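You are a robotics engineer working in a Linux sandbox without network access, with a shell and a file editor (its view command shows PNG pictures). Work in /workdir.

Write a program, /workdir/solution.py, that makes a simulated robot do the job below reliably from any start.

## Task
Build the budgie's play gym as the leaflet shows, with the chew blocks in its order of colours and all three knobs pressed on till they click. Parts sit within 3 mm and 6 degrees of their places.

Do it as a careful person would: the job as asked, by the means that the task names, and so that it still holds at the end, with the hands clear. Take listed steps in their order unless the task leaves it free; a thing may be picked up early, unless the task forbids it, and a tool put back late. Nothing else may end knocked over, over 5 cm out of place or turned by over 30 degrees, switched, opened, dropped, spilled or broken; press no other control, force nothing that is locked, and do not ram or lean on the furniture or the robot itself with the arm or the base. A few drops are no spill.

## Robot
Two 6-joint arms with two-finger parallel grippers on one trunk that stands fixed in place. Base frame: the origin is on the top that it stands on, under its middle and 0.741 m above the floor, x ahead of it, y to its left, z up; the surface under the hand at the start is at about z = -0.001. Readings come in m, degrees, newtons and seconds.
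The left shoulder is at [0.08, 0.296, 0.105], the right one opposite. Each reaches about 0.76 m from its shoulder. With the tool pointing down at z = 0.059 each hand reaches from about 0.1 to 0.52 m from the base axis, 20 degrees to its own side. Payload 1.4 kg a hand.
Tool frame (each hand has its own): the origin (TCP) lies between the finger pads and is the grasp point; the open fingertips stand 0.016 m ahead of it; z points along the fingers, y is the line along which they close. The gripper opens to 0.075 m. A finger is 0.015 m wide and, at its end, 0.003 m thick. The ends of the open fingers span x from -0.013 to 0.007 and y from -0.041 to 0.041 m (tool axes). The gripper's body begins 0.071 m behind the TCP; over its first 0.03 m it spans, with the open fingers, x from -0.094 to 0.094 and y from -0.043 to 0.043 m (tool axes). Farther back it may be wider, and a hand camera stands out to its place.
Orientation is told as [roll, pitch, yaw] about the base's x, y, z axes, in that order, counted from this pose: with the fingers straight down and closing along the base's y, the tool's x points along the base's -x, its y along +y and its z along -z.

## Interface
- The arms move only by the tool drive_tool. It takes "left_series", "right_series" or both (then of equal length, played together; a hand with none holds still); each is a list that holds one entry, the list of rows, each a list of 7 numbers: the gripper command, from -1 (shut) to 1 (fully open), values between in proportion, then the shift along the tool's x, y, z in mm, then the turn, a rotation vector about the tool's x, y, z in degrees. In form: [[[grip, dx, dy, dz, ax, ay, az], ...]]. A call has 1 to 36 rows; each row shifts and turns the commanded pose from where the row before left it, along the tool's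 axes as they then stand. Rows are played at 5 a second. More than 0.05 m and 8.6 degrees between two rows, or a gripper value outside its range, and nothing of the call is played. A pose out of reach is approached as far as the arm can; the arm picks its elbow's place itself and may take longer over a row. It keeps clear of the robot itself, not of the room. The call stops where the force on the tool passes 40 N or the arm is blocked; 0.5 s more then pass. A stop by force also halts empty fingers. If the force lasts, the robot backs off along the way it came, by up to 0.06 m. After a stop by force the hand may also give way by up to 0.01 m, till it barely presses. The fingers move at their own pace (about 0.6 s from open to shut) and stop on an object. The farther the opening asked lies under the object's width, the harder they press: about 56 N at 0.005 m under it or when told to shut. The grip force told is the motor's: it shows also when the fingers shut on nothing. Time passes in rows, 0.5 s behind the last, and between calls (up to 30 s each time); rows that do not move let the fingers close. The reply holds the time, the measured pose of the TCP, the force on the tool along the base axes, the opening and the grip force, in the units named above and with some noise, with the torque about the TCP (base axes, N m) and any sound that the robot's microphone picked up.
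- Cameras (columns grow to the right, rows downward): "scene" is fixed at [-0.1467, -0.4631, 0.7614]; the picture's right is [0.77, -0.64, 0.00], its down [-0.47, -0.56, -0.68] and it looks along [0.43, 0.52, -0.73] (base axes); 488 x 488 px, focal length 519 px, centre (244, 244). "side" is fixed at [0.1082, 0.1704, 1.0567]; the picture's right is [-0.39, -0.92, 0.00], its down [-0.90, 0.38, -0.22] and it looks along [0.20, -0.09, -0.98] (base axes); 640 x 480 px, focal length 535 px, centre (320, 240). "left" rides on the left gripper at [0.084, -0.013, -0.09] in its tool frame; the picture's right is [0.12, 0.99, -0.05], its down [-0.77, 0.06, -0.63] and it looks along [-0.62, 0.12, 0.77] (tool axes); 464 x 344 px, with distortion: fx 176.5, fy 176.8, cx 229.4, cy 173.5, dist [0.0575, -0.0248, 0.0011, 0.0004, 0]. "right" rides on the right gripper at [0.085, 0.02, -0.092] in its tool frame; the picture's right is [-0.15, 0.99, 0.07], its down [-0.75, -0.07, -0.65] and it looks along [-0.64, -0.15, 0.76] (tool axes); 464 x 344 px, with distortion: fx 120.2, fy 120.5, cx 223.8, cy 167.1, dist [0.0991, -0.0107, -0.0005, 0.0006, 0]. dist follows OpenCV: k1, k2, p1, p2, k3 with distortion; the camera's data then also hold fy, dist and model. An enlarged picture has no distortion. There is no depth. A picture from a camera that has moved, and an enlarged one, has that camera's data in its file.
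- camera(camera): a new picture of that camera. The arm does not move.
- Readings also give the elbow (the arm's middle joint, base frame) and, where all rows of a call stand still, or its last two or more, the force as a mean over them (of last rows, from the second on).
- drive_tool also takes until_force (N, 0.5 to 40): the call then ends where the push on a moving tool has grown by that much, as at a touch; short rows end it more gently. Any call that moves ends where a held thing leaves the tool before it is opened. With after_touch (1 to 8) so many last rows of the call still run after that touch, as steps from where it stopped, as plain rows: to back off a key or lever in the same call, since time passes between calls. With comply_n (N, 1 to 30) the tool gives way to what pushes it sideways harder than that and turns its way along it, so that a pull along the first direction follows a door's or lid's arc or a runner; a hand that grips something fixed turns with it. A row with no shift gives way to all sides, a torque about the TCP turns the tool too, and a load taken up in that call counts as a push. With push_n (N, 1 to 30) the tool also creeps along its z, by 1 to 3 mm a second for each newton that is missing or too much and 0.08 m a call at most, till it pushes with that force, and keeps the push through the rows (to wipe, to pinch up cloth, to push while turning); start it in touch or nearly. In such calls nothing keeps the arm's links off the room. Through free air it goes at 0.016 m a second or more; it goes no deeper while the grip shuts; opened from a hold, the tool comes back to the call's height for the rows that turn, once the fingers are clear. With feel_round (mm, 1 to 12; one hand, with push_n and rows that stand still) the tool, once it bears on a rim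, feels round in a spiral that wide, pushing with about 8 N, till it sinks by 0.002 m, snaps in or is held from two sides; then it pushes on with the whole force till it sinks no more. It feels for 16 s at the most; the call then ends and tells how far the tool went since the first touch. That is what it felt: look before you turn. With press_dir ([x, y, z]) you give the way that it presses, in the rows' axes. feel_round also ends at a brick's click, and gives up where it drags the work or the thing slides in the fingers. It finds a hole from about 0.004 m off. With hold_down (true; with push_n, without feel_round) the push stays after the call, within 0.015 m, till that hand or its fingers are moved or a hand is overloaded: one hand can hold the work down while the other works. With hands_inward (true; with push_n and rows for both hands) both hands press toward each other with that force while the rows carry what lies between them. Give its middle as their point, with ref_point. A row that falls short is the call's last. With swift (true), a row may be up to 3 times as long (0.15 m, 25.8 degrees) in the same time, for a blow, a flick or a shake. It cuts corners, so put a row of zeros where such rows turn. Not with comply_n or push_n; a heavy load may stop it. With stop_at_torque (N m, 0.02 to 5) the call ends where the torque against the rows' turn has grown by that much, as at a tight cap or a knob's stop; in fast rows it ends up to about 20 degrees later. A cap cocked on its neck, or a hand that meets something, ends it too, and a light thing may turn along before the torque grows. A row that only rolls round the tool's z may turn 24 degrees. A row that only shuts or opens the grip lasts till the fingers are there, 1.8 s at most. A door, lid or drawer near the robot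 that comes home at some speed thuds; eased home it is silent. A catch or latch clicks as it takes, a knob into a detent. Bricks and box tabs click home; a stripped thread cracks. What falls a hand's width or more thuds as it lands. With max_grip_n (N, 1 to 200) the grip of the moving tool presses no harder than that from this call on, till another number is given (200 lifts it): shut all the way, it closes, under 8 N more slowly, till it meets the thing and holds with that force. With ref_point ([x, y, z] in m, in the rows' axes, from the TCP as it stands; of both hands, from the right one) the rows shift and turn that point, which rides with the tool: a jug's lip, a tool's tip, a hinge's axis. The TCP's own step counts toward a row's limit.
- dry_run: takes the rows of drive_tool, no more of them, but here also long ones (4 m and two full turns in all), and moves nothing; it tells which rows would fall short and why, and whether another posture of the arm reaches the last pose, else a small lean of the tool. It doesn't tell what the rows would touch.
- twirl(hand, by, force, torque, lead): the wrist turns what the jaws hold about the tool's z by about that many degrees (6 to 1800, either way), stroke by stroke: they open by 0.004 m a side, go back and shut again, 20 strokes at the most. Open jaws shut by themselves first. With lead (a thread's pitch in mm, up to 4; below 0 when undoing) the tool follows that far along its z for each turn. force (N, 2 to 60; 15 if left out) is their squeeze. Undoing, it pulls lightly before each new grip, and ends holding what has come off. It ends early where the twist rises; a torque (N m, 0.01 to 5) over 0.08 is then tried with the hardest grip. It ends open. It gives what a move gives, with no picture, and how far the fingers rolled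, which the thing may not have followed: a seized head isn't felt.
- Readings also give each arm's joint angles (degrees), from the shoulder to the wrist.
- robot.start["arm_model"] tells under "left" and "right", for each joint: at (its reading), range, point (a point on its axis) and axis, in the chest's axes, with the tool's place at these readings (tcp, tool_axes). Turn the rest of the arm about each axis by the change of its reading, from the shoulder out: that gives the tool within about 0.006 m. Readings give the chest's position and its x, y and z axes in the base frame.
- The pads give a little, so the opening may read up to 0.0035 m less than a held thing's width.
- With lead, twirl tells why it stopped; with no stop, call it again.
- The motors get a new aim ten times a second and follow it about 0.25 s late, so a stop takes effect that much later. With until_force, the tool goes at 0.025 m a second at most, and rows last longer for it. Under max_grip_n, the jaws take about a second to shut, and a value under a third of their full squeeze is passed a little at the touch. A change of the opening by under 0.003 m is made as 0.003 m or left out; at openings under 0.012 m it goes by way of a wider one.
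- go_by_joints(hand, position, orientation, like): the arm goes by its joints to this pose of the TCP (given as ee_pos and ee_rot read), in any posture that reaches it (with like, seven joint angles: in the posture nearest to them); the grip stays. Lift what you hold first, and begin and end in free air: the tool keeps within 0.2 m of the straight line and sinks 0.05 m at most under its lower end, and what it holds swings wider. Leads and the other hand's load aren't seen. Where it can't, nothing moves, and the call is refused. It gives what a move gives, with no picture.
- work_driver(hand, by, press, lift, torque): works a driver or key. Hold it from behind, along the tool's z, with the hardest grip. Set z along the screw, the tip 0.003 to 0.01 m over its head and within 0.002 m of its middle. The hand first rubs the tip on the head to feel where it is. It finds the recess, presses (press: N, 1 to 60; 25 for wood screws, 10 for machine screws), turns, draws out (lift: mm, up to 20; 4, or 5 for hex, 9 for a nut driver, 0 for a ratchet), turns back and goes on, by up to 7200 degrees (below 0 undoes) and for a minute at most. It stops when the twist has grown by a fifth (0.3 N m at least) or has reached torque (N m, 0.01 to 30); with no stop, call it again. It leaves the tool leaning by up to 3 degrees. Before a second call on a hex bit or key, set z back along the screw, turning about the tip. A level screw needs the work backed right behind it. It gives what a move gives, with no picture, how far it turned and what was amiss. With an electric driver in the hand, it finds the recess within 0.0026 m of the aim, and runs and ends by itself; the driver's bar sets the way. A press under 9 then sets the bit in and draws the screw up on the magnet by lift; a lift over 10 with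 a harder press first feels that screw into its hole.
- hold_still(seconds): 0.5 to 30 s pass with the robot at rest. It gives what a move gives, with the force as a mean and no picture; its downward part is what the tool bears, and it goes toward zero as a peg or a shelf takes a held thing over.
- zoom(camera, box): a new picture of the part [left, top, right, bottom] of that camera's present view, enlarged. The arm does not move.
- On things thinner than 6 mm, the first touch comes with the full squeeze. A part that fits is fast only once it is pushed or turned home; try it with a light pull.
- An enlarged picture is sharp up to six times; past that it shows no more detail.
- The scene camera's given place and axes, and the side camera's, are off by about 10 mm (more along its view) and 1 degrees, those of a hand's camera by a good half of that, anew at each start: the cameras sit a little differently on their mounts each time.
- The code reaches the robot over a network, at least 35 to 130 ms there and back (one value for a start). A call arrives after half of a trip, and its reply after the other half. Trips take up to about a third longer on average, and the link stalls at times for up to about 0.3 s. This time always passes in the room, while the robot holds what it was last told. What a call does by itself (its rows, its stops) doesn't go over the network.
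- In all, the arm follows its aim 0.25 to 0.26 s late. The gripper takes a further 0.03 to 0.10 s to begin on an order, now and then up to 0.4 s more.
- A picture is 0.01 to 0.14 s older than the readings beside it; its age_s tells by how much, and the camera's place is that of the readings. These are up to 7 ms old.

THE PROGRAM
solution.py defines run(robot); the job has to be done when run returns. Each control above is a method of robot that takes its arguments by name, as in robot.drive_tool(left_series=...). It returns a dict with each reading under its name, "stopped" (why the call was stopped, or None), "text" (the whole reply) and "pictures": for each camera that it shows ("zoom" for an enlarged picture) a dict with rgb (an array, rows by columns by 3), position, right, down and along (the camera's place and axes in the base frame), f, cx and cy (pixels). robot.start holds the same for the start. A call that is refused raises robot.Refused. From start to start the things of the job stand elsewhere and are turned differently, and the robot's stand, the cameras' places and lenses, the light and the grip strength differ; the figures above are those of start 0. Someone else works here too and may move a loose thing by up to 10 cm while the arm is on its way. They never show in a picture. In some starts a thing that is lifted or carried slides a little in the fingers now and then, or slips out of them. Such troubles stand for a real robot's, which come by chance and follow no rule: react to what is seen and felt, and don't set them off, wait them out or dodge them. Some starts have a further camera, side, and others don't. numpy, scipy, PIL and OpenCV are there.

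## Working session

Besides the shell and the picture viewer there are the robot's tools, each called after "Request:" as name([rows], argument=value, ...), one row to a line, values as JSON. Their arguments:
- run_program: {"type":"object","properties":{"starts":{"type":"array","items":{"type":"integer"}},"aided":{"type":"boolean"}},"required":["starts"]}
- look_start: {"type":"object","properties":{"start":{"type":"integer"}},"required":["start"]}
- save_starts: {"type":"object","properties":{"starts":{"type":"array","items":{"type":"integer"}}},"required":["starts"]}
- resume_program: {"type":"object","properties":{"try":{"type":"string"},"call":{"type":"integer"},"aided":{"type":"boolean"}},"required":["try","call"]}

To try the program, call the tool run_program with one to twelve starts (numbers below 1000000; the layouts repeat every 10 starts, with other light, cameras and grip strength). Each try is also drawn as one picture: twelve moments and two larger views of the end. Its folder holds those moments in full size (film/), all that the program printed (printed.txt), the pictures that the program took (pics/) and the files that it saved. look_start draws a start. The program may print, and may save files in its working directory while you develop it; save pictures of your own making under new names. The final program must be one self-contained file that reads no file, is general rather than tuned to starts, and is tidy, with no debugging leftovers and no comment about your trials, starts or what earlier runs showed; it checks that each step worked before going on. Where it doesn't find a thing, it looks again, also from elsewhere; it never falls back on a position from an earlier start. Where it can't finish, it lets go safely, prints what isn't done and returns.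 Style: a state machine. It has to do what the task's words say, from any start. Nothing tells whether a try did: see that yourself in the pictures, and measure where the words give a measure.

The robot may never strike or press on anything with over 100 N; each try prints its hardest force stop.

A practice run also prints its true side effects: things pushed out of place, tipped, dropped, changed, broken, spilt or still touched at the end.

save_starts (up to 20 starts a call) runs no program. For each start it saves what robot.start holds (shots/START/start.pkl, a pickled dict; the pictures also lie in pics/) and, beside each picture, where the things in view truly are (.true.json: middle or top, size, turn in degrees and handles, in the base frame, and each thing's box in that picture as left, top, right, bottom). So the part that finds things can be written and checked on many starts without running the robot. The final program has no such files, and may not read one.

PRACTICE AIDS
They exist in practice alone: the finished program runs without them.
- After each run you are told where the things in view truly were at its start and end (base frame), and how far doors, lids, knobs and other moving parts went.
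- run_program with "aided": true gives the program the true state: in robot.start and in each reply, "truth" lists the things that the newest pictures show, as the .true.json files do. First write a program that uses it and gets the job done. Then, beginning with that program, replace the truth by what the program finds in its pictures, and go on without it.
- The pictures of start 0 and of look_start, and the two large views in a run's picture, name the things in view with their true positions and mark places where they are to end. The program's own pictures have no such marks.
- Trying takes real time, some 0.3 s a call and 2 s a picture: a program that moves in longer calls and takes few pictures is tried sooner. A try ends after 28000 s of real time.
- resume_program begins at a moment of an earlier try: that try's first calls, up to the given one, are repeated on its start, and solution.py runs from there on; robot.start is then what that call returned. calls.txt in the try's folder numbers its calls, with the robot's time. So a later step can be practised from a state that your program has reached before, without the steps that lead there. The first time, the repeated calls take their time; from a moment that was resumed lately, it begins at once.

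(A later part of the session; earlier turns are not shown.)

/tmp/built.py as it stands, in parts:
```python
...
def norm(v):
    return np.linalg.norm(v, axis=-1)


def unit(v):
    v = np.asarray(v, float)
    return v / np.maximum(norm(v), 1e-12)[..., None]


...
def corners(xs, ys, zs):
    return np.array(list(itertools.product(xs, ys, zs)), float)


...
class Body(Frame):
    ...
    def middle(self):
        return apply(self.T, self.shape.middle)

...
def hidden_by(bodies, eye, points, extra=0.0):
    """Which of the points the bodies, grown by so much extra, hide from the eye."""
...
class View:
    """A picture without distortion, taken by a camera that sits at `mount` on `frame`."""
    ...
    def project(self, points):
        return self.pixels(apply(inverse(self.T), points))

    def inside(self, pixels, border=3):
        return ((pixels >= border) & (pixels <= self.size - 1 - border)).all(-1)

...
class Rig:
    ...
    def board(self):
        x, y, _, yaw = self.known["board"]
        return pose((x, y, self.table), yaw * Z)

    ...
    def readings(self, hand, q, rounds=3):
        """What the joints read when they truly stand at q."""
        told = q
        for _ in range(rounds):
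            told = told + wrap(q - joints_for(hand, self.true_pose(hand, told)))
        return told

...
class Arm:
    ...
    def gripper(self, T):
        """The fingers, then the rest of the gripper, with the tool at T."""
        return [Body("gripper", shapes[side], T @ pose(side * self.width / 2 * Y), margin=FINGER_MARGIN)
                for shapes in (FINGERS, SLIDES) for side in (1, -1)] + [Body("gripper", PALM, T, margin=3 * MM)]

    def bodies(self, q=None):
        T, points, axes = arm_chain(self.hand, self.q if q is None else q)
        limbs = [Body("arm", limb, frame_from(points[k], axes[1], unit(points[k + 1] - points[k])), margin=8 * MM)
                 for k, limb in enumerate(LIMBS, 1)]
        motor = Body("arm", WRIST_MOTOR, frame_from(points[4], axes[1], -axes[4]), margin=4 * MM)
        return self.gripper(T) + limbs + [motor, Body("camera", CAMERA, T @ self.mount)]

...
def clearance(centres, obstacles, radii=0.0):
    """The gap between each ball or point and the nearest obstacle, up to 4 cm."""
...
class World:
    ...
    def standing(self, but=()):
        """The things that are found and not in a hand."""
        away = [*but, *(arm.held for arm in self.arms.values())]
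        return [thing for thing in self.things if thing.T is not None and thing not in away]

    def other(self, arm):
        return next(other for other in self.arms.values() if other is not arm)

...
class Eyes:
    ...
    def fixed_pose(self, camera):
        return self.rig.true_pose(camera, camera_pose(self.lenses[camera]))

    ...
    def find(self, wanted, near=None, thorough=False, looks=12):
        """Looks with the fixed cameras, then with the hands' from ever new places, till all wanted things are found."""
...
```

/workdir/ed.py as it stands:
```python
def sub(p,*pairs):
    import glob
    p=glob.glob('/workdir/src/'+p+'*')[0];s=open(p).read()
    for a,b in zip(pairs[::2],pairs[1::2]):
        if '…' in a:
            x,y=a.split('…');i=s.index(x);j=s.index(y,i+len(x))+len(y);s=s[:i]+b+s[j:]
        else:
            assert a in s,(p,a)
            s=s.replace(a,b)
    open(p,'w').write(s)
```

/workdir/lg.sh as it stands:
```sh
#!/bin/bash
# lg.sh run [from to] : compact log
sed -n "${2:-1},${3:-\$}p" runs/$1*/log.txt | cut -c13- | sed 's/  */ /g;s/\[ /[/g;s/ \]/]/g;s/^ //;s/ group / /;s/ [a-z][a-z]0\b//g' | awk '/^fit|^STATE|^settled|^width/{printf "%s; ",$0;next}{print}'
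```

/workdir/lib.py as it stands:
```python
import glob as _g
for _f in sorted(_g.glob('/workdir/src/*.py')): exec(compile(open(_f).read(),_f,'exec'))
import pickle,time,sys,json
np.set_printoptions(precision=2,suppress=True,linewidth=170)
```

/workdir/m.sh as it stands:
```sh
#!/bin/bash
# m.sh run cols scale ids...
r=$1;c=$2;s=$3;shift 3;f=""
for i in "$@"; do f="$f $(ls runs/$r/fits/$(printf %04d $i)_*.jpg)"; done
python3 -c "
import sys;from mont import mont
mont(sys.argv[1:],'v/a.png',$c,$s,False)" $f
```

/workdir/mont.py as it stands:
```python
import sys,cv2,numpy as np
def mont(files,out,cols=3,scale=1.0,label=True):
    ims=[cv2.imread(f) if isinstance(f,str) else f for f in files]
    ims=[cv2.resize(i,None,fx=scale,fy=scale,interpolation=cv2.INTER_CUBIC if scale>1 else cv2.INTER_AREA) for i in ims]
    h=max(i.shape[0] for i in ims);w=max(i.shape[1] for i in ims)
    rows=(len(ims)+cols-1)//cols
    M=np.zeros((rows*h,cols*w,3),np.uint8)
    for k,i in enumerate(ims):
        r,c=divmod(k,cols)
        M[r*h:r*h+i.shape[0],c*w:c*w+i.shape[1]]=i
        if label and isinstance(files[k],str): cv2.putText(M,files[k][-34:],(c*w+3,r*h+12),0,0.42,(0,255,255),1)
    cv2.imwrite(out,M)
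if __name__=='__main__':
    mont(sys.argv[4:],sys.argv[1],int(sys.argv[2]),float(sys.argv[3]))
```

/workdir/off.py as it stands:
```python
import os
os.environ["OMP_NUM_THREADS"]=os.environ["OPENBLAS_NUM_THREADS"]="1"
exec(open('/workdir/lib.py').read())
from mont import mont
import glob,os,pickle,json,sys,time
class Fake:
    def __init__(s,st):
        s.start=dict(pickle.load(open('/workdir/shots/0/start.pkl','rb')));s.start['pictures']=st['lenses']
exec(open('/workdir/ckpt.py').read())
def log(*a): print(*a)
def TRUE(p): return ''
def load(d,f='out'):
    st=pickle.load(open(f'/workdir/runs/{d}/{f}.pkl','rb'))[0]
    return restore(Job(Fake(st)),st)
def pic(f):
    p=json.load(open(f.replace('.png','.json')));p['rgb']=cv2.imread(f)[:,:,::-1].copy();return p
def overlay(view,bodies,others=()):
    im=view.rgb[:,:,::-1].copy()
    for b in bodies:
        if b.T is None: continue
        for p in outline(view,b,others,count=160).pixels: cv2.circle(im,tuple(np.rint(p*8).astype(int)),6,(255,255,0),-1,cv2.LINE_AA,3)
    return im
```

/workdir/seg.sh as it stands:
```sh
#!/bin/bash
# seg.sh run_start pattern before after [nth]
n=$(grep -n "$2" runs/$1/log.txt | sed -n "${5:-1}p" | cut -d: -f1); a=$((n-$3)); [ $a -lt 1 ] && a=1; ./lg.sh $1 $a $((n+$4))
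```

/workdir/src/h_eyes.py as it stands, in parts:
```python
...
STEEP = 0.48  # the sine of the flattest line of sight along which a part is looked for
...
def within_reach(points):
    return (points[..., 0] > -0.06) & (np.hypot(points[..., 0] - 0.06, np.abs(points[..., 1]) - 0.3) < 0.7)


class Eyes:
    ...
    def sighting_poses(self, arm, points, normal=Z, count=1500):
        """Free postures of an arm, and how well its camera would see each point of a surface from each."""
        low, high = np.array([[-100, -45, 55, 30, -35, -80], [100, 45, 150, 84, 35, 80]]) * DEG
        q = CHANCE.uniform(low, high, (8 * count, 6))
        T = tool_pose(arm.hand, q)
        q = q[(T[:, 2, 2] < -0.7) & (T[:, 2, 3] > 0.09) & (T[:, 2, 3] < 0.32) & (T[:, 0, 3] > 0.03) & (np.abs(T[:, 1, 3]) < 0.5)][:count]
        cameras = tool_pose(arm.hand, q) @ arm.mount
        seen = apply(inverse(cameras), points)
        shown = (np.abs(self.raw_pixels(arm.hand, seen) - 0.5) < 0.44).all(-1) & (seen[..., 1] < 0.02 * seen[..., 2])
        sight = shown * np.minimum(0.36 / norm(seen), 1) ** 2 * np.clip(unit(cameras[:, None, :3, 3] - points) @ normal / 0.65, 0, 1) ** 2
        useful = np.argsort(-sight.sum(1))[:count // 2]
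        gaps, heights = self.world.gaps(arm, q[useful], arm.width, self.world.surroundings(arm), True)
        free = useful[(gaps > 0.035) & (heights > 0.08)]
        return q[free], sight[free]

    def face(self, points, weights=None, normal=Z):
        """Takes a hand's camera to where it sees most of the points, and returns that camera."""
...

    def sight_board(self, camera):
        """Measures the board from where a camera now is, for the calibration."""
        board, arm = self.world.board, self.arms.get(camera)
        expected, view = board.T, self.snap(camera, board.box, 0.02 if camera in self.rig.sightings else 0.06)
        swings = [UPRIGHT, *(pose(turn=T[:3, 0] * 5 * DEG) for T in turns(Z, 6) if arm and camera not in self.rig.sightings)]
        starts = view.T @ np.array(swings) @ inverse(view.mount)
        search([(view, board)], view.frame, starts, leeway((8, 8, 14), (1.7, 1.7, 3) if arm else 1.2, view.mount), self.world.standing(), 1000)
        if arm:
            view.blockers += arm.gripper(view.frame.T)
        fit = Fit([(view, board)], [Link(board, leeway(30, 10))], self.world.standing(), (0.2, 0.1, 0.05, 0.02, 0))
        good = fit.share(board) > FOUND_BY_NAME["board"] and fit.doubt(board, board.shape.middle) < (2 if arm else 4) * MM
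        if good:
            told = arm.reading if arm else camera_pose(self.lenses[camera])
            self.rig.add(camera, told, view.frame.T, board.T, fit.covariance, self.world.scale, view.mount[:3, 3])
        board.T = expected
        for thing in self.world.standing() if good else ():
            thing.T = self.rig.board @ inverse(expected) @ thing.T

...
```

View /workdir/v/a.png

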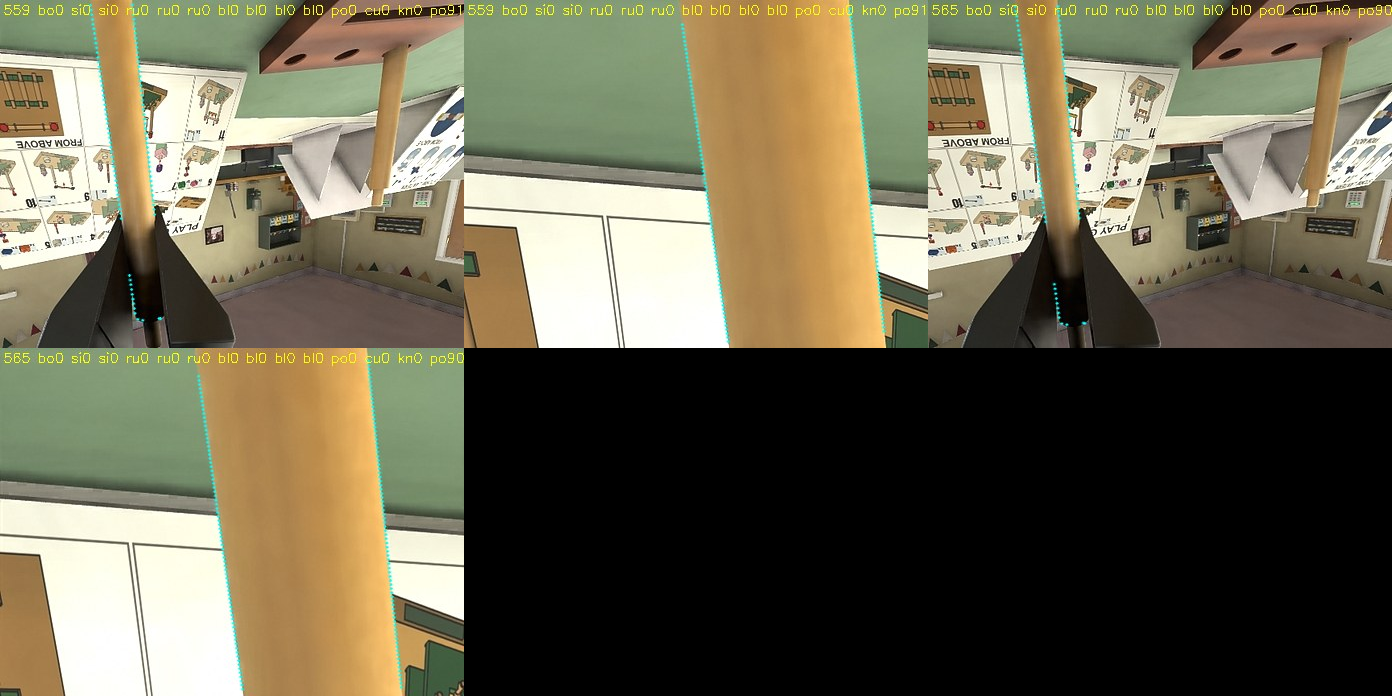

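```bash
cd /workdir && n=$(grep -n "STATE SURVEY" runs/035_start169/log.txt | head -1 | cut -d: -f1); ./lg.sh 035_start169 $n $((n+75)) | sed 's/ identify ma/:/g;s/fit //g' | cut -c1-900 | head -4; echo; ./seg.sh 035_start169 "ck600" 0 150 | sed 's/ identify ma/:/g;s/fit //g;s/STATE //g' | cut -c1-700 | head -24; ls runs/035_start169/pics | wc -l; ls runs/035_start169/pics | sed -n '95,105p'; python3 - <<'E'
import glob,json
print(sorted(round(json.load(open(f))['f']) for f in glob.glob('shots/*/pics/*left.json')+glob.glob('shots/*/pics/*right.json')))
E
```

```text
STATE SURVEY ; 74:48; 75:51; 86:92; 93:89; 94:91; 98:92; 99:95; 100:92; 101:93; 112:88; 131:92; 167:47; STATE CHOOSE ck181; PLACE ladder side left 2.1 
STATE PICK ; MOVED swing post [432. 190. 98.] 0 by 14
MOVED green chew block [154. -582. 4.] 0 by 1000
MOVED pink chew block [394. -605. 4.] 0 by 1000

CHOOSE ck600; SURVEY ; 495:88; 496:77; 497:64; 498:88; 499:68; 500:51; SETBACK no block is to be found
RECOVER ; SURVEY ; 501:91; 502:91; 503:67; 504:56; SETBACK no block is to be found
RECOVER ; SURVEY ; 505:87; 506:89; 507:71; 508:74; SETBACK no block is to be found
RECOVER ; SURVEY ; 509:93; 510:60; 511:47; 512:90; 513:74; 514:61; SETBACK no block is to be found
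RECOVER ; SURVEY ; 515:90; CHOOSE ck762; PLACE block right 5.1 
PICK ; 517 loose bl93; moved [0.02 -0.71 1.24 -0.12 0.15 -0.18]
518 loose bl77; moved [0.97 1.52 0.35 0.02 0.25 0.44]
settled [-0.85 1.18 1.04 0.09 -0.11 -0.09]; width 29.6 of 30.6; 519 hold bl74; 520 hold bl78; 521 hold bl82; 522 hold bl81; hold True [-0.49 0.22 4.08 0.09 12.81 0.01]
FIT ; SETBACK the block sits badly in the fingers
RECOVER ; SURVEY ; 523:87; 524:87; 525:77; 526:68; 527:87; 528:69; 529:46; 530:90; 531:70; 532:48; FIT ; SETBACK the block sits badly in the fingers
RECOVER ; SET_DOWN ; 533 hold bl78; 534 hold bl78; 535 hold bl87; 536 hold bl78; hold True [2.82 -0.07 -5.19 0.01 -12.95 -0.05]
SETBACK the block sits badly in the fingers
RECOVER ; SURVEY ; FIT ; 537 hold bl90; hold True [-0.19 0.05 0.07 -0.06 0.17 0.06]
538 bo91 si73 si71 ru83 ru65 ru65 bl87 bl78 bl92 po72 cu94 bl90; seen [-2.24 4.28 49.2 1.39 1.2 0.48] T[1. 0. -1.] 2
539 bo93 si73 si73 ru64 ru69 ru62 bl83 bl82 bl90 po86 cu91 bl89; seen [-0.51 -2.41 33.17 1.99 -0.2 -0.29] T[1. 0. -1.] 2
miss 1.40
540 bo93 si74 si69 ru70 ru68 ru67 bl84 bl77 bl90 po89 cu92 bl89; seen [0.02 0.68 33.38 2.51 -0.37 0.25] T[1. 0. -1.] 3
miss 1.85
541 bo93 si74 si71 ru63 ru65 ru60 bl82 bl78 bl88 po82 cu94 bl88; seen [-0.09 -0.8 32.85 2.05 -0.57 0.22] T[1. -0. -1.] 2
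miss 0.26
entered [0.53 0.62 -5.18 -2.2 0.21 0.11]
down [0.02 -3.13 4.63 -0.86 0.36 -0.31]
down [0.77 -1.93 0.02 0.41 0.27 -0.7]
pushed [0.25 -1.71 -0.18 0.4 0.36 -0.5]
1052
1013_zoom.json
1013_zoom.png
1015_zoom.json
1015_zoom.png
1016_zoom.json
1016_zoom.png
1018_zoom.json
1018_zoom.png
1019_zoom.json
1019_zoom.png
1021_zoom.json
[120, 120, 122, 124, 124, 126, 126, 132, 134, 134, 134, 135, 137, 137, 138, 138, 138, 139, 140, 140, 141, 143, 144, 144, 144, 144, 144, 145, 147, 147, 148, 149, 149, 150, 151, 153, 153, 153, 154, 154, 154, 155, 155, 155, 156, 156, 157, 158, 160, 160, 160, 163, 163, 164, 166, 166, 167, 170, 170, 172, 173, 174, 176, 176, 177, 178, 179, 180, 181, 182, 182, 182, 184, 184, 192, 192, 196, 199, 208, 210]
```

```bash
cd /workdir && ./m.sh 035_start169 4 0.7 495 496 498 501 502 509 512 515
```

```text
(no output)
```

View /workdir/v/a.png

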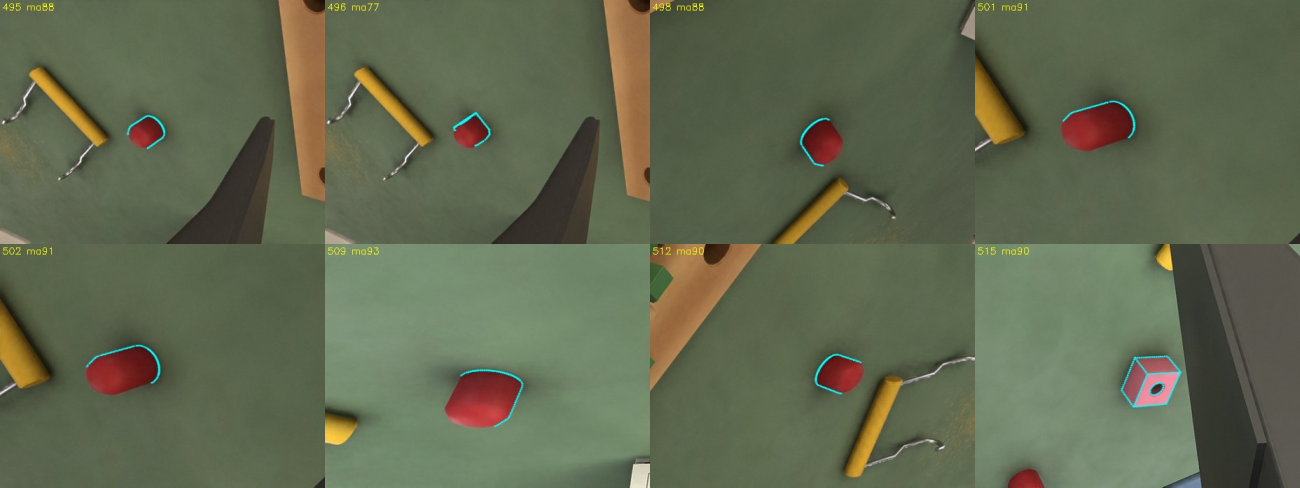

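```bash
cd /workdir && sed -n 1,37p src/h_eyes.py; grep -n "^class View" -A48 src/c_vision.py
```

```text
# ---------------------------------------------------------------- finding things

CUBE = corners((-1, 1), (-1, 1), (-1, 1))
FOUND = 0.62  # the share of its outline that a thing must show
STEEP = 0.48  # the sine of the flattest line of sight along which a part is looked for
FOUND_BY_NAME = {"board": 0.76, "rack": 0.4, "leaflet": 0.7}
# Where each of the two steps with blocks shows its lower and its upper block on the page: in its list and in its picture.
PRINTED_BLOCKS = ((((191, 260), (185.5, 225.5)), ((163.5, 260), (185.5, 238))),
                  (((-132.5, 172), (-138, 140.5)), ((-160, 172), (-138, 152.5))))


def within_reach(points):
    return (points[..., 0] > -0.06) & (np.hypot(points[..., 0] - 0.06, np.abs(points[..., 1]) - 0.3) < 0.7)


class Eyes:
    def __init__(self, robot, world):
        self.robot, self.world, self.rig, self.arms = robot, world, world.rig, world.arms
        self.lenses = robot.start["pictures"]
        self.fixed = [camera for camera in FIXED_CAMERAS if camera in self.lenses]
        self.frames = {camera: Frame(None) for camera in self.lenses}
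        self.palettes = {camera: palette_of(picture) for camera, picture in self.lenses.items()}
        self.rack_known, self.page_size = False, 1.0

    def fixed_pose(self, camera):
        return self.rig.true_pose(camera, camera_pose(self.lenses[camera]))

    def raw_pixels(self, camera, seen):
        """Where points, given in a camera's frame, lie in its plain picture, from 0 to 1."""
        lens = self.lenses[camera]
        flat = seen[..., :2] / np.maximum(seen[..., 2:], norm(seen[..., :2])[..., None] / 2.2)
        k1, k2 = lens.get("dist", (0, 0))[:2]
        square = (flat ** 2).sum(-1, keepdims=True)
        return (flat * np.maximum(1 + k1 * square + k2 * square ** 2, 0.85) * lens["f"] + [lens["cx"], lens["cy"]]) / lens["rgb"].shape[1::-1]

60:class View:
61-    """A picture without distortion, taken by a camera that sits at `mount` on `frame`."""
62-
63-    def __init__(self, picture, palette, frame, mount, blockers):
64-        self.rgb, self.f, self.palette = picture["rgb"], picture["f"], palette
65-        self.centre = np.array([picture["cx"], picture["cy"]]) - 0.5
66-        self.size = np.array(self.rgb.shape[1::-1])
67-        self.frame, self.mount, self.blockers = frame, mount, list(blockers)
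68-        self.tone = cv2.GaussianBlur(TONES[self.rgb], (0, 0), 0.7)
69-        self.hsv = tints(self.rgb)
70-        self.masks, self.gaps = {}, {}
71-
72-    @property
73-    def T(self):
74-        return self.frame.T @ self.mount
75-
76-    def pixels(self, seen):
77-        """Pixels of points given in the camera's frame."""
78-        return seen[..., :2] / np.maximum(seen[..., 2:], 1e-4) * self.f + self.centre
79-
80-    def project(self, points):
81-        return self.pixels(apply(inverse(self.T), points))
82-
83-    def inside(self, pixels, border=3):
84-        return ((pixels >= border) & (pixels <= self.size - 1 - border)).all(-1)
85-
86-    def rays(self, pixels):
87-        flat = (np.asarray(pixels, float) - self.centre) / self.f
88-        return np.concatenate([flat, np.ones_like(flat[..., :1])], -1) @ self.T[:3, :3].T
89-
90-    def on_level(self, pixels, z):
91-        """Where the rays through the pixels come down to a height."""
92-        rays, eye = self.rays(pixels), self.T[:3, 3]
93-        return eye + rays * (z - eye[2]) / np.minimum(rays[..., 2:], -1e-3)
94-
95-    def mask(self, colour):
96-        if colour not in self.masks:
97-            first, last, pale, deep = self.palette[colour]
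98-            hue, saturation, value = self.hsv
99-            mask = ((hue - first) % 360 <= last - first) & (saturation >= pale) & (saturation <= deep) & (value > 0.07)
100-            if colour == "white":
101-                grey = value * (1 - saturation)
102-                mask &= (grey > min(1.3 * np.median(grey), 0.6)) & ((saturation < 0.15) | (np.abs(hue - 124) > 46))
103-            self.masks[colour] = mask.astype(np.uint8)
104-        return self.masks[colour]
105-
106-    def edge_gaps(self, colour):
107-        """For each slant of an edge, every pixel's distance to the next such edge that borders on the colour."""
108-        if colour not in self.gaps:
```

```bash
cd /workdir && cat > cover.py <<'E'
from off import *
def sim(d,ck,near,calls=2):
    job=load(d,ck);w=job.world;e=job.eyes
    def go(arm,q):
        o=w.other(arm);o.reading=w.rig.readings(o.hand,w.rest[o.hand]);arm.reading=w.rig.readings(arm.hand,q)
    w.go=go
    g=corners(np.arange(0.02, 0.7, 0.03), np.arange(-0.75, 0.6, 0.03), [w.rig.table + 0.01])
    g=g[(np.hypot(g[:,0]-.08,abs(g[:,1])-.296)<.62)&(clearance(g,[w.board,w.rack,w.leaflet]+FIXTURES)>.03)]
    g=g[~((g[:,0]>w.leaflet.middle[0])&(abs(g[:,1]-w.leaflet.middle[1])<.22))]
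    first=np.full(len(g),99);n=[0]
    def scan(camera,wanted,thorough=False):
        arm=e.arms.get(camera);fr=e.frames[camera]
        fr.T,mount=(arm.T,arm.mount) if arm else (e.fixed_pose(camera),UPRIGHT)
        bl=[b for o in e.arms.values() for b in (o.gripper(o.T) if o is arm else o.bodies())]
        v=View(e.lenses[camera],e.palettes[camera],fr,mount,bl+FIXTURES)
        n[0]+=bool(arm)
        s=v.inside(v.project(g),10)&~hidden_by(v.blockers+[w.board,w.rack,w.leaflet],v.T[:3,3],g,extra=.008)&(unit(v.T[:3,3]-g)[:,2]>STEEP)
        first[s]=np.minimum(first[s],n[0]);return v
    e.scan=scan
    t=w.parts[-1];t.T=None
    for c in range(calls): e.find([t],w.board.middle if near else None)
    print(d,near,[round((first<=k).mean(),2) for k in(0,3,6,12,24)],round(e.lenses['left']['f']),round(e.lenses['right']['f']),(g[first==99][::6,:2]*100).round().astype(int).tolist()[:8])
for d,ck in(('035_start169','ck181'),('035_start166','ck140'),('035_start164','ck113')):
    for near in(0,1): sim(d,ck,near)
E
time python3 cover.py
```

```text
035_start169 0 [np.float64(0.0), np.float64(0.5), np.float64(0.56), np.float64(0.63), np.float64(0.75)] 139 158 [[2, -75], [2, -57], [2, 48], [5, -72], [5, -54], [5, 51], [8, -69], [8, -51]]
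035_start169 1 [np.float64(0.0), np.float64(0.22), np.float64(0.33), np.float64(0.54), np.float64(0.63)] 139 158 [[2, -75], [2, -54], [2, 48], [5, -72], [5, -48], [5, 48], [8, -72], [8, -54]]
035_start166 0 [np.float64(0.25), np.float64(0.49), np.float64(0.74), np.float64(0.8), np.float64(0.9)] 132 142 [[2, -75], [2, -57], [5, -69], [5, -45], [8, -63], [11, -75], [11, -57], [14, -69]]
035_start166 1 [np.float64(0.25), np.float64(0.49), np.float64(0.53), np.float64(0.58), np.float64(0.66)] 132 142 [[2, 45], [5, 45], [8, 45], [11, 45], [14, -75], [14, 36], [14, 54], [17, -66]]
035_start164 0 [np.float64(0.45), np.float64(0.76), np.float64(0.78), np.float64(0.8), np.float64(0.93)] 134 137 [[2, -69], [2, 48], [5, -63], [5, 57], [8, 57], [11, 57], [14, 60], [20, 60]]
035_start164 1 [np.float64(0.45), np.float64(0.48), np.float64(0.5), np.float64(0.53), np.float64(0.54)] 134 137 [[2, -75], [2, -57], [2, -12], [5, -66], [5, -48], [8, -69], [8, -51], [11, -69]]
real	0m49.110s
user	0m46.799s
sys	0m2.326s
```

```bash
cd /workdir && python3 - <<'E'
from ed import sub
sub('h','''        grid = grid[within_reach(grid)]
        hope = np.exp(-norm(grid - 0.3 * X) / 0.5) +…(0.9, 0.1))
''','''        grid = grid[within_reach(grid)]
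        hope = np.exp(-norm(grid - 0.3 * X) / 0.8) + (0 if near is None else 20 * np.exp(-(norm(grid - near) / 0.12) ** 2))
        fixed = [camera for camera in self.fixed if camera in self.rig.sightings or not self.rig.sightings]
        bystanders = [self.world.ball] if self.rig.sightings else []
        for look in range(-len(fixed), looks):
            if all(thing.T is not None for thing in wanted):
                break
            view = self.scan(fixed[look] if look < 0 else self.face(grid, hope), wanted + bystanders, thorough or look > 5)
            eye = view.T[:3, 3]
            plain = (unit(eye - grid)[:, 2] > STEEP + 0.04) & ~hidden_by(view.blockers + self.world.standing(), eye, grid, extra=0.012)
            hope *= np.where(view.inside(view.project(grid), 15), np.where(plain, 0.07, np.clip(1.6 * norm(eye - grid), 0.4, 1)), 1)
''')
E
sed -i 's/round((first<=k).mean(),2)/int(100*(first<=k).mean())/' cover.py; python3 cover.py; sed -i 's|@ normal / 0.65, 0, 1) \*\* 2|@ normal / 0.62, 0, 1) ** 5|' src/h_eyes.py; python3 cover.py
```

```text
035_start169 0 [0, 54, 80, 99, 99] 139 158 [[56, -33]]
035_start169 1 [0, 26, 68, 96, 98] 139 158 [[2, -75], [59, 6]]
035_start166 0 [24, 77, 90, 99, 99] 132 142 [[59, -42]]
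035_start166 1 [24, 37, 73, 95, 99] 132 142 [[59, -42], [62, -3]]
035_start164 0 [44, 86, 95, 99, 100] 134 137 []
035_start164 1 [44, 45, 84, 98, 99] 134 137 [[2, -48]]
035_start169 0 [0, 56, 80, 95, 99] 139 158 [[56, -33]]
035_start169 1 [0, 18, 64, 96, 99] 139 158 [[56, -36]]
035_start166 0 [24, 70, 91, 97, 99] 132 142 [[59, -42]]
035_start166 1 [24, 47, 76, 98, 99] 132 142 [[59, -42]]
035_start164 0 [44, 87, 94, 99, 100] 134 137 []
035_start164 1 [44, 51, 83, 98, 99] 134 137 [[56, -3]]
```

```bash
cd /workdir && sed -i 's|@ normal / 0.62, 0, 1) \*\* 5|@ normal / 0.65, 0, 1) ** 2|' src/h_eyes.py; ./lg.sh 035_start169 1 42 | sed 's/ identify ma/:/g;s/fit //g;s/sight_board/sb/g' | cut -c1-900 | head -3; python3 - <<'E'
from off import *
for n in range(160,170):
    d='035_start%d'%n
    c=sorted(glob.glob('runs/%s/ck*'%d),key=os.path.getmtime)[0].split('/')[-1][:-4]
    w=load(d,c).world
    print(n,{k:len(v) for k,v in w.rig.sightings.items()},'%.3f'%w.scale)
E
./seg.sh 035_start168 "SETBACK" 8 26 | cut -c1-260;  ./seg.sh 035_start162 "SETBACK" 8 6 | cut -c1-260
```

```text
STATE WAKE ; anchor False [-0. 0.02 -0.04 0.01 -0.1 -0.1]
anchor False [-0.01 -0. -0. 0. 0.1 0.09]
1 calibrate_mount gr90 gr95 gr88 gr92 gr89 gr95; 2 calibrate_mount gr95 gr87 gr74 gr88 gr93 gr87; STATE CALIBRATE ; 4:73; 6:92; 7:64; 8:95; 9 sb bo82; 10 sb bo94; 11 sb bo96; 12 sb bo95; 13 sb bo94; 14 sb bo95; 15 sb bo96; 16 sb bo75; 17 sb bo93; 18 sb bo94; 19 sb bo93; 20 sb bo96; 21 sb bo94; 22 sb bo95; 23:88; 24:94; 25:65; 27 sb bo69; 28 sb bo95; 29 sb bo96; 30 sb bo96; 31 sb bo93; 32 sb bo95; 33 sb bo94; 34 sb bo72; 35 sb bo94; 36 sb bo95; 37 sb bo95; 38 sb bo95; 39 sb bo95; 40 sb bo94; STATE READ ; 
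160 {'scene': 4, 'left': 12, 'right': 12} 1.020
161 {'scene': 4, 'left': 9, 'right': 12} 0.939
162 {'scene': 4, 'side': 4, 'left': 12, 'right': 12} 0.945
163 {'left': 12, 'scene': 3, 'right': 12} 1.058
164 {'scene': 4, 'left': 12, 'right': 12} 1.001
165 {'scene': 4, 'side': 4, 'left': 12, 'right': 12} 0.946
166 {'scene': 4, 'left': 12, 'right': 12} 1.027
167 {'left': 12, 'right': 12, 'scene': 2} 0.989
168 {'scene': 4, 'side': 4, 'left': 12, 'right': 12} 0.970
169 {'left': 12, 'right': 12} 1.019
moved [-0.67 1.26 0.4 0.06 0. -0.08]
fit 242 loose be90; moved [0.57 0.7 -0.07 0.2 0.02 0.08]
settled [0.04 2.31 -3.57 -0.55 -0.28 0.02]; width 10.1 of 11.6; fit 243 hold be86; hold True [-0.31 0.56 1.55 3.12 -0.27 -0.]
STATE FIT ; SETBACK the beam sits badly in the fingers
STATE RECOVER ; STATE SURVEY ; STATE FIT ; SETBACK the beam sits badly in the fingers
STATE RECOVER ; STATE SET_DOWN ; fit 244 hold be87; hold True [-0.18 -0.09 -0.62 -0.71 0.66 0.08]
STATE CHOOSE ck658; PLACE beam left 9.9 
STATE PICK ; fit 245 loose be86; moved [-0.85 1.84 1.05 0. 0.2 0.17]
fit 246 loose be82; moved [-2.11 -1.33 -1.18 0.03 0.07 -0.23]
settled [-0.66 0.64 -2.69 -0.03 -0.21 -0.2]; width 10.1 of 11.6; fit 247 hold be86; hold True [1.26 0.52 1.48 2.7 0.61 0.15]
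STATE FIT ; SETBACK the beam sits badly in the fingers
STATE RECOVER ; STATE SURVEY ; STATE FIT ; SETBACK the beam sits badly in the fingers
STATE RECOVER ; 
seen [-0.75 1.27 16.38 -1.12 -0.55 -0.67] 
miss 1.15
fit 191 bo93 si83 ru76 bl68 bl76 bl77 bl89 po64 cu63 kn89; seen [0.01 0.67 14.94 -0.6 -0.4 -0.06] 
miss 0.47
entered [2.03 -3.12 0.73 -0.57 -0.3 -0.02]
rocked [1.53 -5.75 -4.56 -0.02 -0.09 0.13]
fit 192 bo93 si82 ru79 bl35 bl35 bl14 bl28 po11 kn72; SETBACK the board is not where it was
STATE RECOVER ; fit 193 bo91 si73 si74 ru83 ru79 ru74 bl79 bl77 bl87 bl92 po83 cu98; STATE SURVEY ; STATE FIT ; fit 194 hold kn91; hold True [-0.04 0.01 -0.04 -0. 0.22 0.]
```

```bash
cd /workdir && python3 d2.py 035_start168 ck658 5; ./seg.sh 035_start165 "thud" 38 8 | sed 's/fit [0-9]* bo[^;]* be/be/' | cut -c1-200; grep "PLACE beam\|PLACE swing [lr]" runs/035*/log.txt | awk '{printf "%s %s %s %s %s| ",substr($1,15,3),$5,$6,$7,$8}'
```

```text
beam
beam wood [266.12 -41.35   5.67] [  0.     0.   156.31]
  pick left best 0.8 feasible grips [13 14 16 17 18 19 20 21 22 23 24 25 26 27 28 29 30 31 32 33 34 35 36 37 38 39 44 59 62 63 64 65 66 67 68 69 70 71 72 73 74 75 76 77 78 79]
  pick right best 1.0 feasible grips [ 1  2  3  5  6  7  8  9 10 11 12 13 14 15 16 17 18 19 20 21 22 23 24 25 26 27 28 29 30 31 32 33 34 35 36 37 38 39 46 47 48 50 51 52 53 54 55 56 57 58 59 60 61 62 63 64
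 65 66 67 68 69 70 71 72 73 74 75 76 77 78 79 80 81 82 83 84]
  put left best 4.9 feasible grips [14 15 19 20 24 64 65 69 70 75]
  put right best inf feasible grips []
     g30 s2 tilt35 room-8(j2) q[ 43.  59.  14.  86. -28. -18.] Bswing post-9 Bladder side27 Bblock32 ball 82 at [420.  90. 179.]
moved [2.61 1. 0.12 -0.24 0.03 0.18]
settled [-1.4 -1.34 -0.44 0.08 0.13 0.07]; width 11.8 of 13.3; fit 331 hold sw76; fit 332 hold sw66; fit 333 hold sw77; fit 334 hold sw69; hold True [1.11 0.25 0.16 0.79 0.63 -0.35]
STATE FIT ; fit 335 hold sw68; fit 336 hold sw68; fit 337 hold sw66; fit 338 hold sw67; hold True [0.09 0.02 -0.41 0.48 -0.59 -0.02]
be88 kn91 sw74; seen [7.85 36.12 14.81 24.28 -6.64 0.53] T[-0. -0. -0.] 76
be87 kn91 sw73; seen [7.16 34.72 14.51 25.3 -5.95 -0.18] T[-0. 0. -0.] 77
stage [8] [1.1 1.36 0.01 0. 0.2 0.04]
be85 kn82 sw67; seen [-2.9 -6.53 32.87 25.08 -6.19 -0.44] T[0. -1. -1.] 77
stage [7, 6, 5, 4] [2.32 -0.06 3.13 0.17 0.62 0.3]
be84 kn88 sw70; seen [0.47 3.15 34.79 25.6 -6.15 -0.05] T[1. -0. -1.] 77
stage [3] [0.55 1.08 1.27 -0.32 0.21 0.33]
be18 kn90 sw70; seen [2.64 11.31 32.15 24.48 -5.8 0.05] T[1. -0. 0.] 75
stage [2] [0.04 0.88 2.9 0.85 0.1 0.34]
MOVED top beam [257. 56. 166.] 4 by 14
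be22 kn86 sw65; fit 345 hold sw68; fit 346 hold sw68; fit 347 hold sw68; fit 348 hold sw68; hold True [0.02 -0.06 -0.06 -0.1 -0.09 0.1]
seen [-0.8 -3.98 1.83 -0.7 -0.13 0.1] T[1. 0. 1.] 49
stage [1, 0] [0.07 0.23 4.29 0.65 0.1 0.28]
MOVED yellow swing [267. 13. 15.] 66 by 141
SOUND thud
be79 cu95 kn84 sw11; sits 0.11 [-6.38 -0.43 0.13 -0.01 0.22 0.14] T[6. -32. -111.] 65
be87 cu92 sw16; sits 0.16 [-4.46 3.29 0.36 4. 0.17 0.07] T[9. -29. -111.] 65
be82 sw6; sits 0.06 [-1.11 -1.48 0.4 -1.74 -0.03 -0.63] T[11. -34. -111.] 65
SETBACK the swing did not stay in its place
STATE RECOVER ; 
160 beam left 8.8 stopover| 160 beam left 2.8 | 160 swing right 15.3 stopover| 160 swing left 10.6 | 162 beam left 3.6 | 162 swing right 12.1 | 163 beam left 4.0 | 163 swing right 10.8 | 165 beam left 15.6 stopover| 165 beam left 2.1 | 165 swing right 16.2 stopover| 165 swing left 11.2 | 165 right 11.0  | 165 right 9.7  | 167 beam left 4.2 | 167 swing right 18.5 stopover| 167 swing left 11.3 | 168 beam left 8.7 | 168 beam left 9.9 | 168 beam left 11.6 | 168 swing right 13.3 | 
```

```bash
cd /workdir && grep "fit 34[1-4]" runs/035_start165/log.txt | cut -c1-130; python3 -c "
from mont import mont
mont(['runs/035_start165/fits/%04d_%d.jpg'%(i,k) for i in (342,343,344) for k in (1,2,3)],'v/a.png',3,0.9,False)"
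```

```text
 928 1050.1   fit 341 group bo85 si79 si79 ru73 ru55 ru86 po90 po89 kn96 kn90 bl0 bl0 bl74 bl85 po0 be85 cu0 kn82 sw67
 933 1053.5   fit 342 group bo82 si72 si73 ru70 ru49 ru85 po88 po89 kn94 kn90 bl0 bl0 bl71 bl84 po0 be84 cu0 kn88 sw70
 939 1057.9   fit 343 group bo85 si74 si75 ru69 ru52 ru85 po79 po85 kn94 kn92 bl0 bl0 bl69 bl87 po0 be18 cu0 kn90 sw70
 947 1067.6   fit 344 group bo82 si71 si69 ru76 ru60 ru81 po80 po82 kn87 kn93 bl0 bl0 bl69 bl88 po0 be22 cu0 kn86 sw65
```

View /workdir/v/a.png

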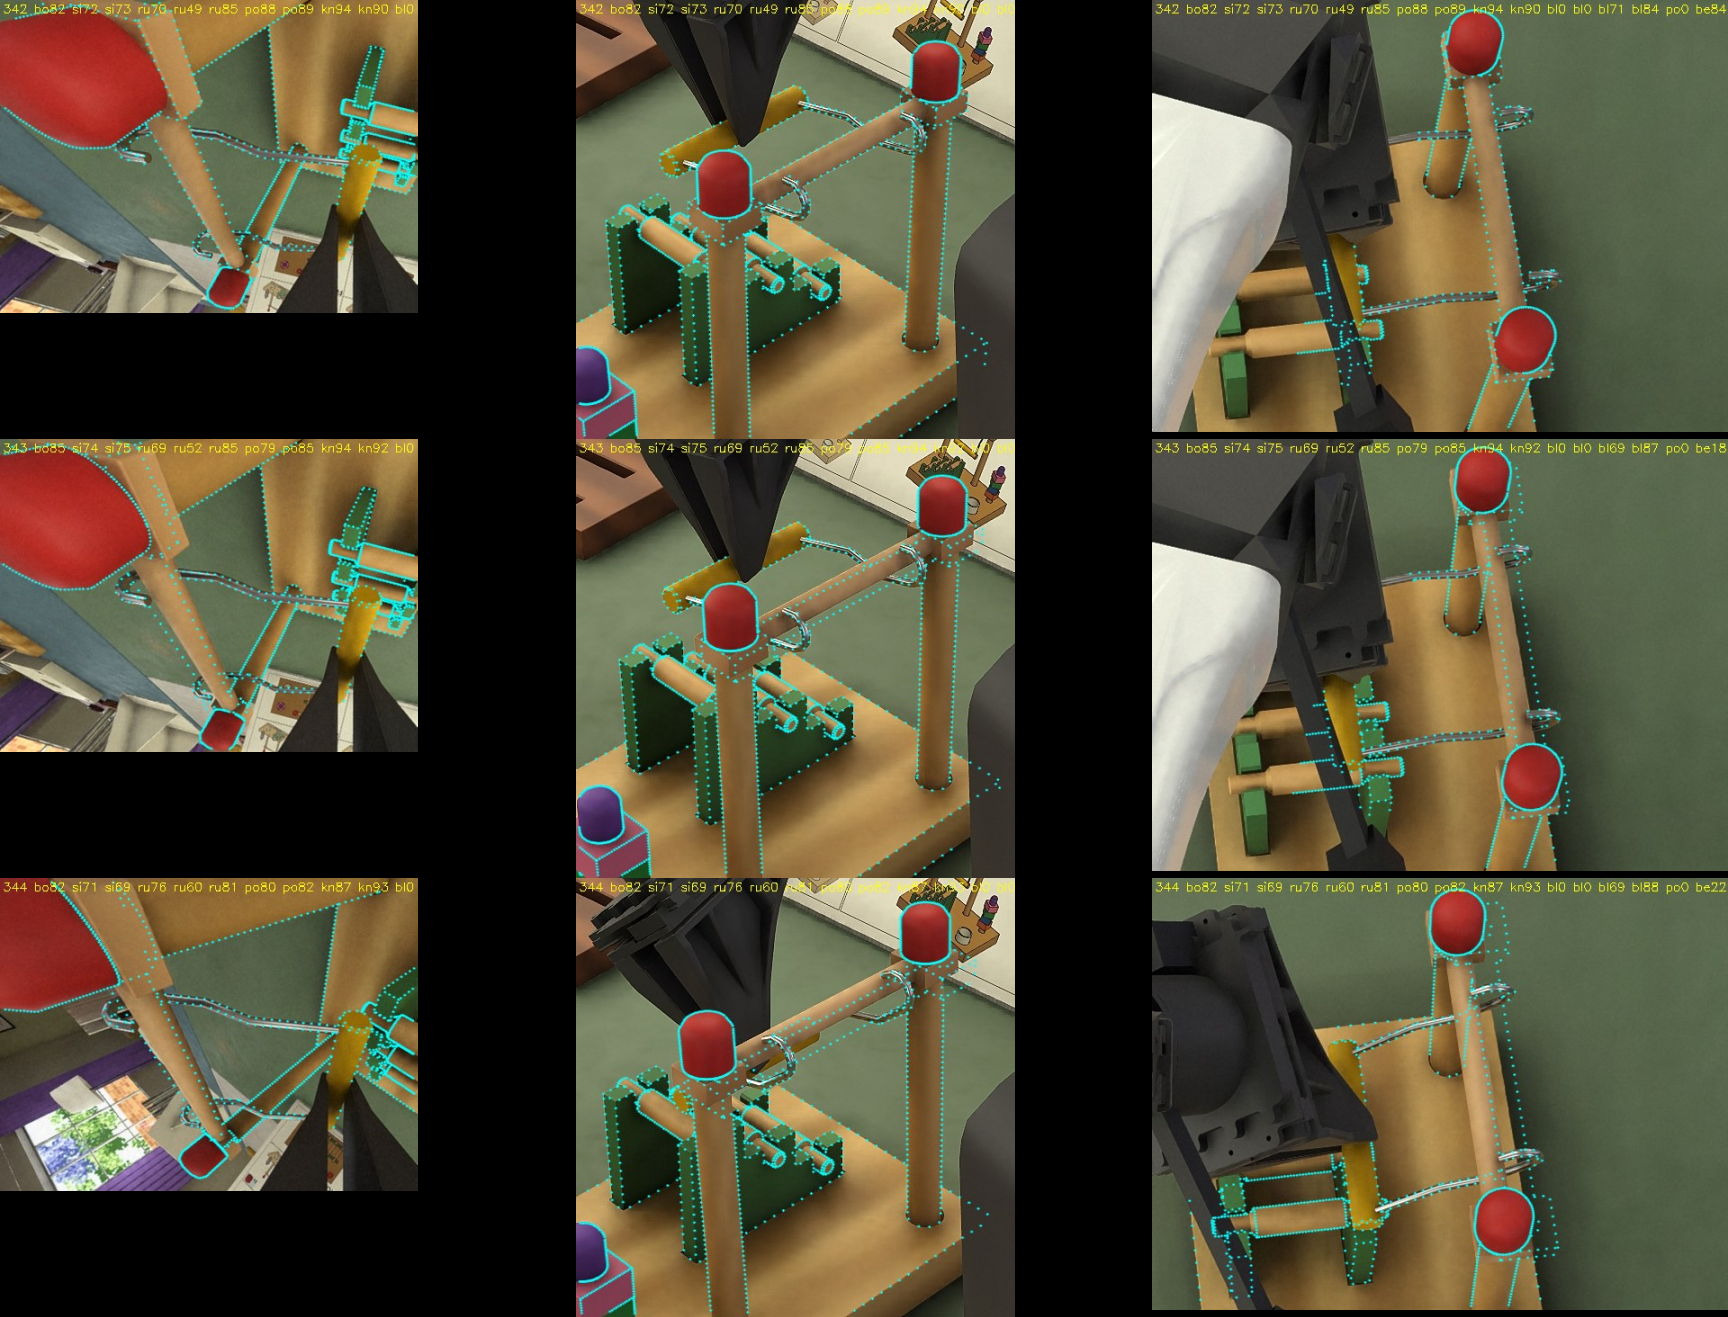

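```bash
cd /workdir && grep -n "def swing_pieces" -B3 -A12 src/b_shapes.py; grep -n "def beam_pieces" -A6 src/b_shapes.py; grep -h "stage \[[321]" runs/035*/log.txt runs/031*/log.txt | sed 's/  */ /g;s/\[ /[/g' | cut -d' ' -f4-9 | awk '{printf "%s |",$0} /\[1,/{print ""}' | sed 's/stage //g' | cut -c1-200
```

```text
204-    return [turned_piece([(0, 0), (radius - 0.3, 0), (radius, 0.3)] + dome, [(1, 5)]), moved(hole_rim(0, 0, 0, 5.2, 0.8), spin(X, np.pi))]
205-
206-
207:def swing_pieces():
208-    bar = turned_piece([(0, -45), (6, -45), (7, -44), (7, 44), (6, 45), (0, 45)], [(1, 4)])
209-    hook = [(HOOK_RADIUS * np.cos(a), HOOK_HEIGHT + HOOK_RADIUS * np.sin(a)) for a in np.linspace(0, np.pi, 5)]
210-    path = [(0, 7), (0, 43), (HOOK_RADIUS, 63), *hook, (-HOOK_RADIUS, HOOK_HEIGHT - 5)]
211-    return [moved(bar, spin(Y, np.pi / 2))] + [
212-        rod_piece((x, *a), (x, *b), WIRE_RADIUS) for x in (-WIRE_SPAN, WIRE_SPAN) for a, b in zip(path, path[1:])]
213-
214-
215-# ---------------------------------------------------------------- the robot's own shapes, in millimetres
216-
217-FINGER = np.array([(16, -5, 7, -0.15, 3), (-10.9, -28.6, 7, 0.75, 7.7), (-28, -45, 7, 1.93, 14.8), (-48, -97, 7, 3.1, 23.2)])
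218-FINGERS = {side: Shape(loft_pieces(FINGER * [1, 1, 1, side, side])) for side in (1, -1)}
219-SLIDES = {side: Shape([box_piece((-97, 8), sorted((3 * side, 28 * side)), (-75, -48))]) for side in (1, -1)}
194:def beam_pieces():
195-    return pierced_pieces(70, 24, 12) + pierced_pieces(-70, 24, 12) + [rod_piece((-58, 0, 0), (58, 0, 0), 6)]
196-
197-
198-def cup_pieces():
199-    return [turned_piece([(0, 0), (20.7, 0), (22, 1.3), (22, 34), (18.7, 34), (18.7, 3)], [(1, 3)])]
200-
[3] [0.91 -0.33 -2.02 -0.2 |[2] [1.08 -1.34 0.86 0.26 |[1, 0] [-2.76 -4. -2.17 |
[1, 0] [-0.71 -4.99 -4.39 |
[1, 0] [0.96 -6.06 -5.77 |
[3] [0.33 0.72 1.69 0.94 |[2] [-1.31 0.38 -1.14 0.09 |[1, 0] [-0.38 0.28 -0.27 |
[3] [-2.23 1.03 4.74 1.43 |[3] [0.37 1.42 5.46 1.78 |[2] [-1.01 -0.13 1.38 0.25 |[1, 0] [0.87 -1.02 -0.41 |
[3] [0.55 1.08 1.27 -0.32 |[2] [0.04 0.88 2.9 0.85 |[1, 0] [0.07 0.23 4.29 |
[3] [-0.85 0.07 -0.89 0.07 -0.21 |[2] [3.63 0.03 0.62 -0.48 -0.17 |[1, 0] [-0.95 0.61 0.99 -0.19 |
[3] [-1.17 1.27 -0.19 -0.65 |[2] [-0.01 0.54 2.43 -0.14 |[1, 0] [-0.53 -2.08 0.12 |
[1, 0] [-0.78 -1.87 -0.07 |
[1, 0] [-0.6 -1.85 -0.04 |
[3] [1.95 1.06 1.83 0.66 |[3] [-0.24 0.15 1.76 0.89 |[2] [-1.71 -0.76 1.35 -0.14 |[1, 0] [0.21 -0.42 0.78 |
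[3] [-0.19 0.08 4.08 1.84 0.6 |[2] [-0.5 0.41 1.16 0.2 0. |[1, 0] [-0.31 -0.09 1.04 -0.12 |
[3] [-0.12 1.7 0.91 0.62 |[2] [0.34 0.68 -0.53 0.38 |[1, 0] [0.09 -0.77 0.28 |
[3] [1.14 4.18 -0.19 0.99 |[3] [1.04 2.21 3.53 2.01 0.05 |[3] [-0.4 1.69 4. 2.03 0.46 |[2] [0.58 2.64 4.3 0.67 -0.01 |[1, 0] [-0.8 0.67 8.64 1.57 |
[1, 0] [-0.62 0.77 8.62 1.5 |
[1, 0] [-0.05 1.13 8.58 1.46 |
[3] [0.44 0.44 1.18 0.07 0.21 |[2] [-1.08 -2.35 1.47 0.52 0.18 |[1, 0] [-0.87 -1.62 6.63 0.14 |
[1, 0] [1.18 -1.15 5.89 -0.08 |
[1, 0] [2.28 -2.7 4.81 1.11 |
[3] [0.49 1.61 -2.09 -0.78 -0.16 |[2] [-0.76 0.22 0.01 -0.35 -0.33 |[1, 0] [-0.41 0.45 0.78 -0.76 |
```

```bash
cd /workdir && grep -n "HOOK_RADIUS" src/b_shapes.py | head -3;  ./seg.sh 035_start160 "stage \[2" 4 14 | sed 's/fit [0-9]* bo[^;]* be/be/' | cut -c1-200; ./seg.sh 035_start168 "stage \[2" 2 12 | sed 's/fit [0-9]* bo[^;]* be/be/' | cut -c1-200; grep -h "sits" runs/035_start16[02378]/log.txt | awk 'NR>0' | tail -0
```

```text
126:HOOK_HEIGHT, HOOK_SEAT, HOOK_RADIUS, WIRE_RADIUS, WIRE_SPAN = 86, 87, 9.4, 1.4, 39
209:    hook = [(HOOK_RADIUS * np.cos(a), HOOK_HEIGHT + HOOK_RADIUS * np.sin(a)) for a in np.linspace(0, np.pi, 5)]
210:    path = [(0, 7), (0, 43), (HOOK_RADIUS, 63), *hook, (-HOOK_RADIUS, HOOK_HEIGHT - 5)]
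seen [-2.29 13.29 36.17 26.08 2.56 -0.05] T[-1. -0. -1.] 66
stage [3] [0.91 -0.33 -2.02 -0.2 -0.1 -0.32]
be41 cu86 sw70; seen [-3.09 21.44 34. 25.64 2.21 0.13] T[-1. -1. -1.] 66
stage [2] [1.08 -1.34 0.86 0.26 0.01 0.01]
be23 cu94 sw58; fit 301 hold sw67; fit 302 hold sw67; fit 303 hold sw67; fit 304 hold sw67; hold True [-0.04 0.48 0.05 1.78 0. -1.07]
seen [3.15 1.62 -1.58 -2.51 -0.93 0.34] T[-1. 0. -0.] 36
stage [1, 0] [-2.76 -4. -2.17 2.58 0.31 0.73]
MOVED top beam [354. 115. 189.] 3 by 15
be28 cu93 sw63; fit 306 hold sw66; fit 307 hold sw68; fit 308 hold sw71; fit 309 hold sw68; 
be83 sw73; seen [-8.85 4.46 22.17 5.42 15.21 0.39] T[-0. 0. -1.] 66
stage [2] [-1.71 -0.76 1.35 -0.14 -0.29 0.28]
be79 sw70; seen [1.87 -1.22 -1.3 -1.39 -1.54 -0.41] T[0. -0. -0.] 48
stage [1, 0] [0.21 -0.42 0.78 1.91 -0.21 -0.88]
MOVED yellow swing [438. 157. 140.] 1 by 29
be77 kn83 sw69; sits 0.69 [-1.42 0.81 0.71 0.89 0.01 -0.06] T[-1. -0. 0.] 1
STATE CHOOSE ck845; STATE INSPECT ; be71 cu98 kn94 sw68; fit 308 bo90 si71 si63 ru74 ru65 ru61 po84 po83 kn90 kn89 bl70 bl75 bl77 bl76 be78 cu98 kn93 sw67; fit 309 bo90 si79 si70 ru67 ru74 ru25 po90 k
```

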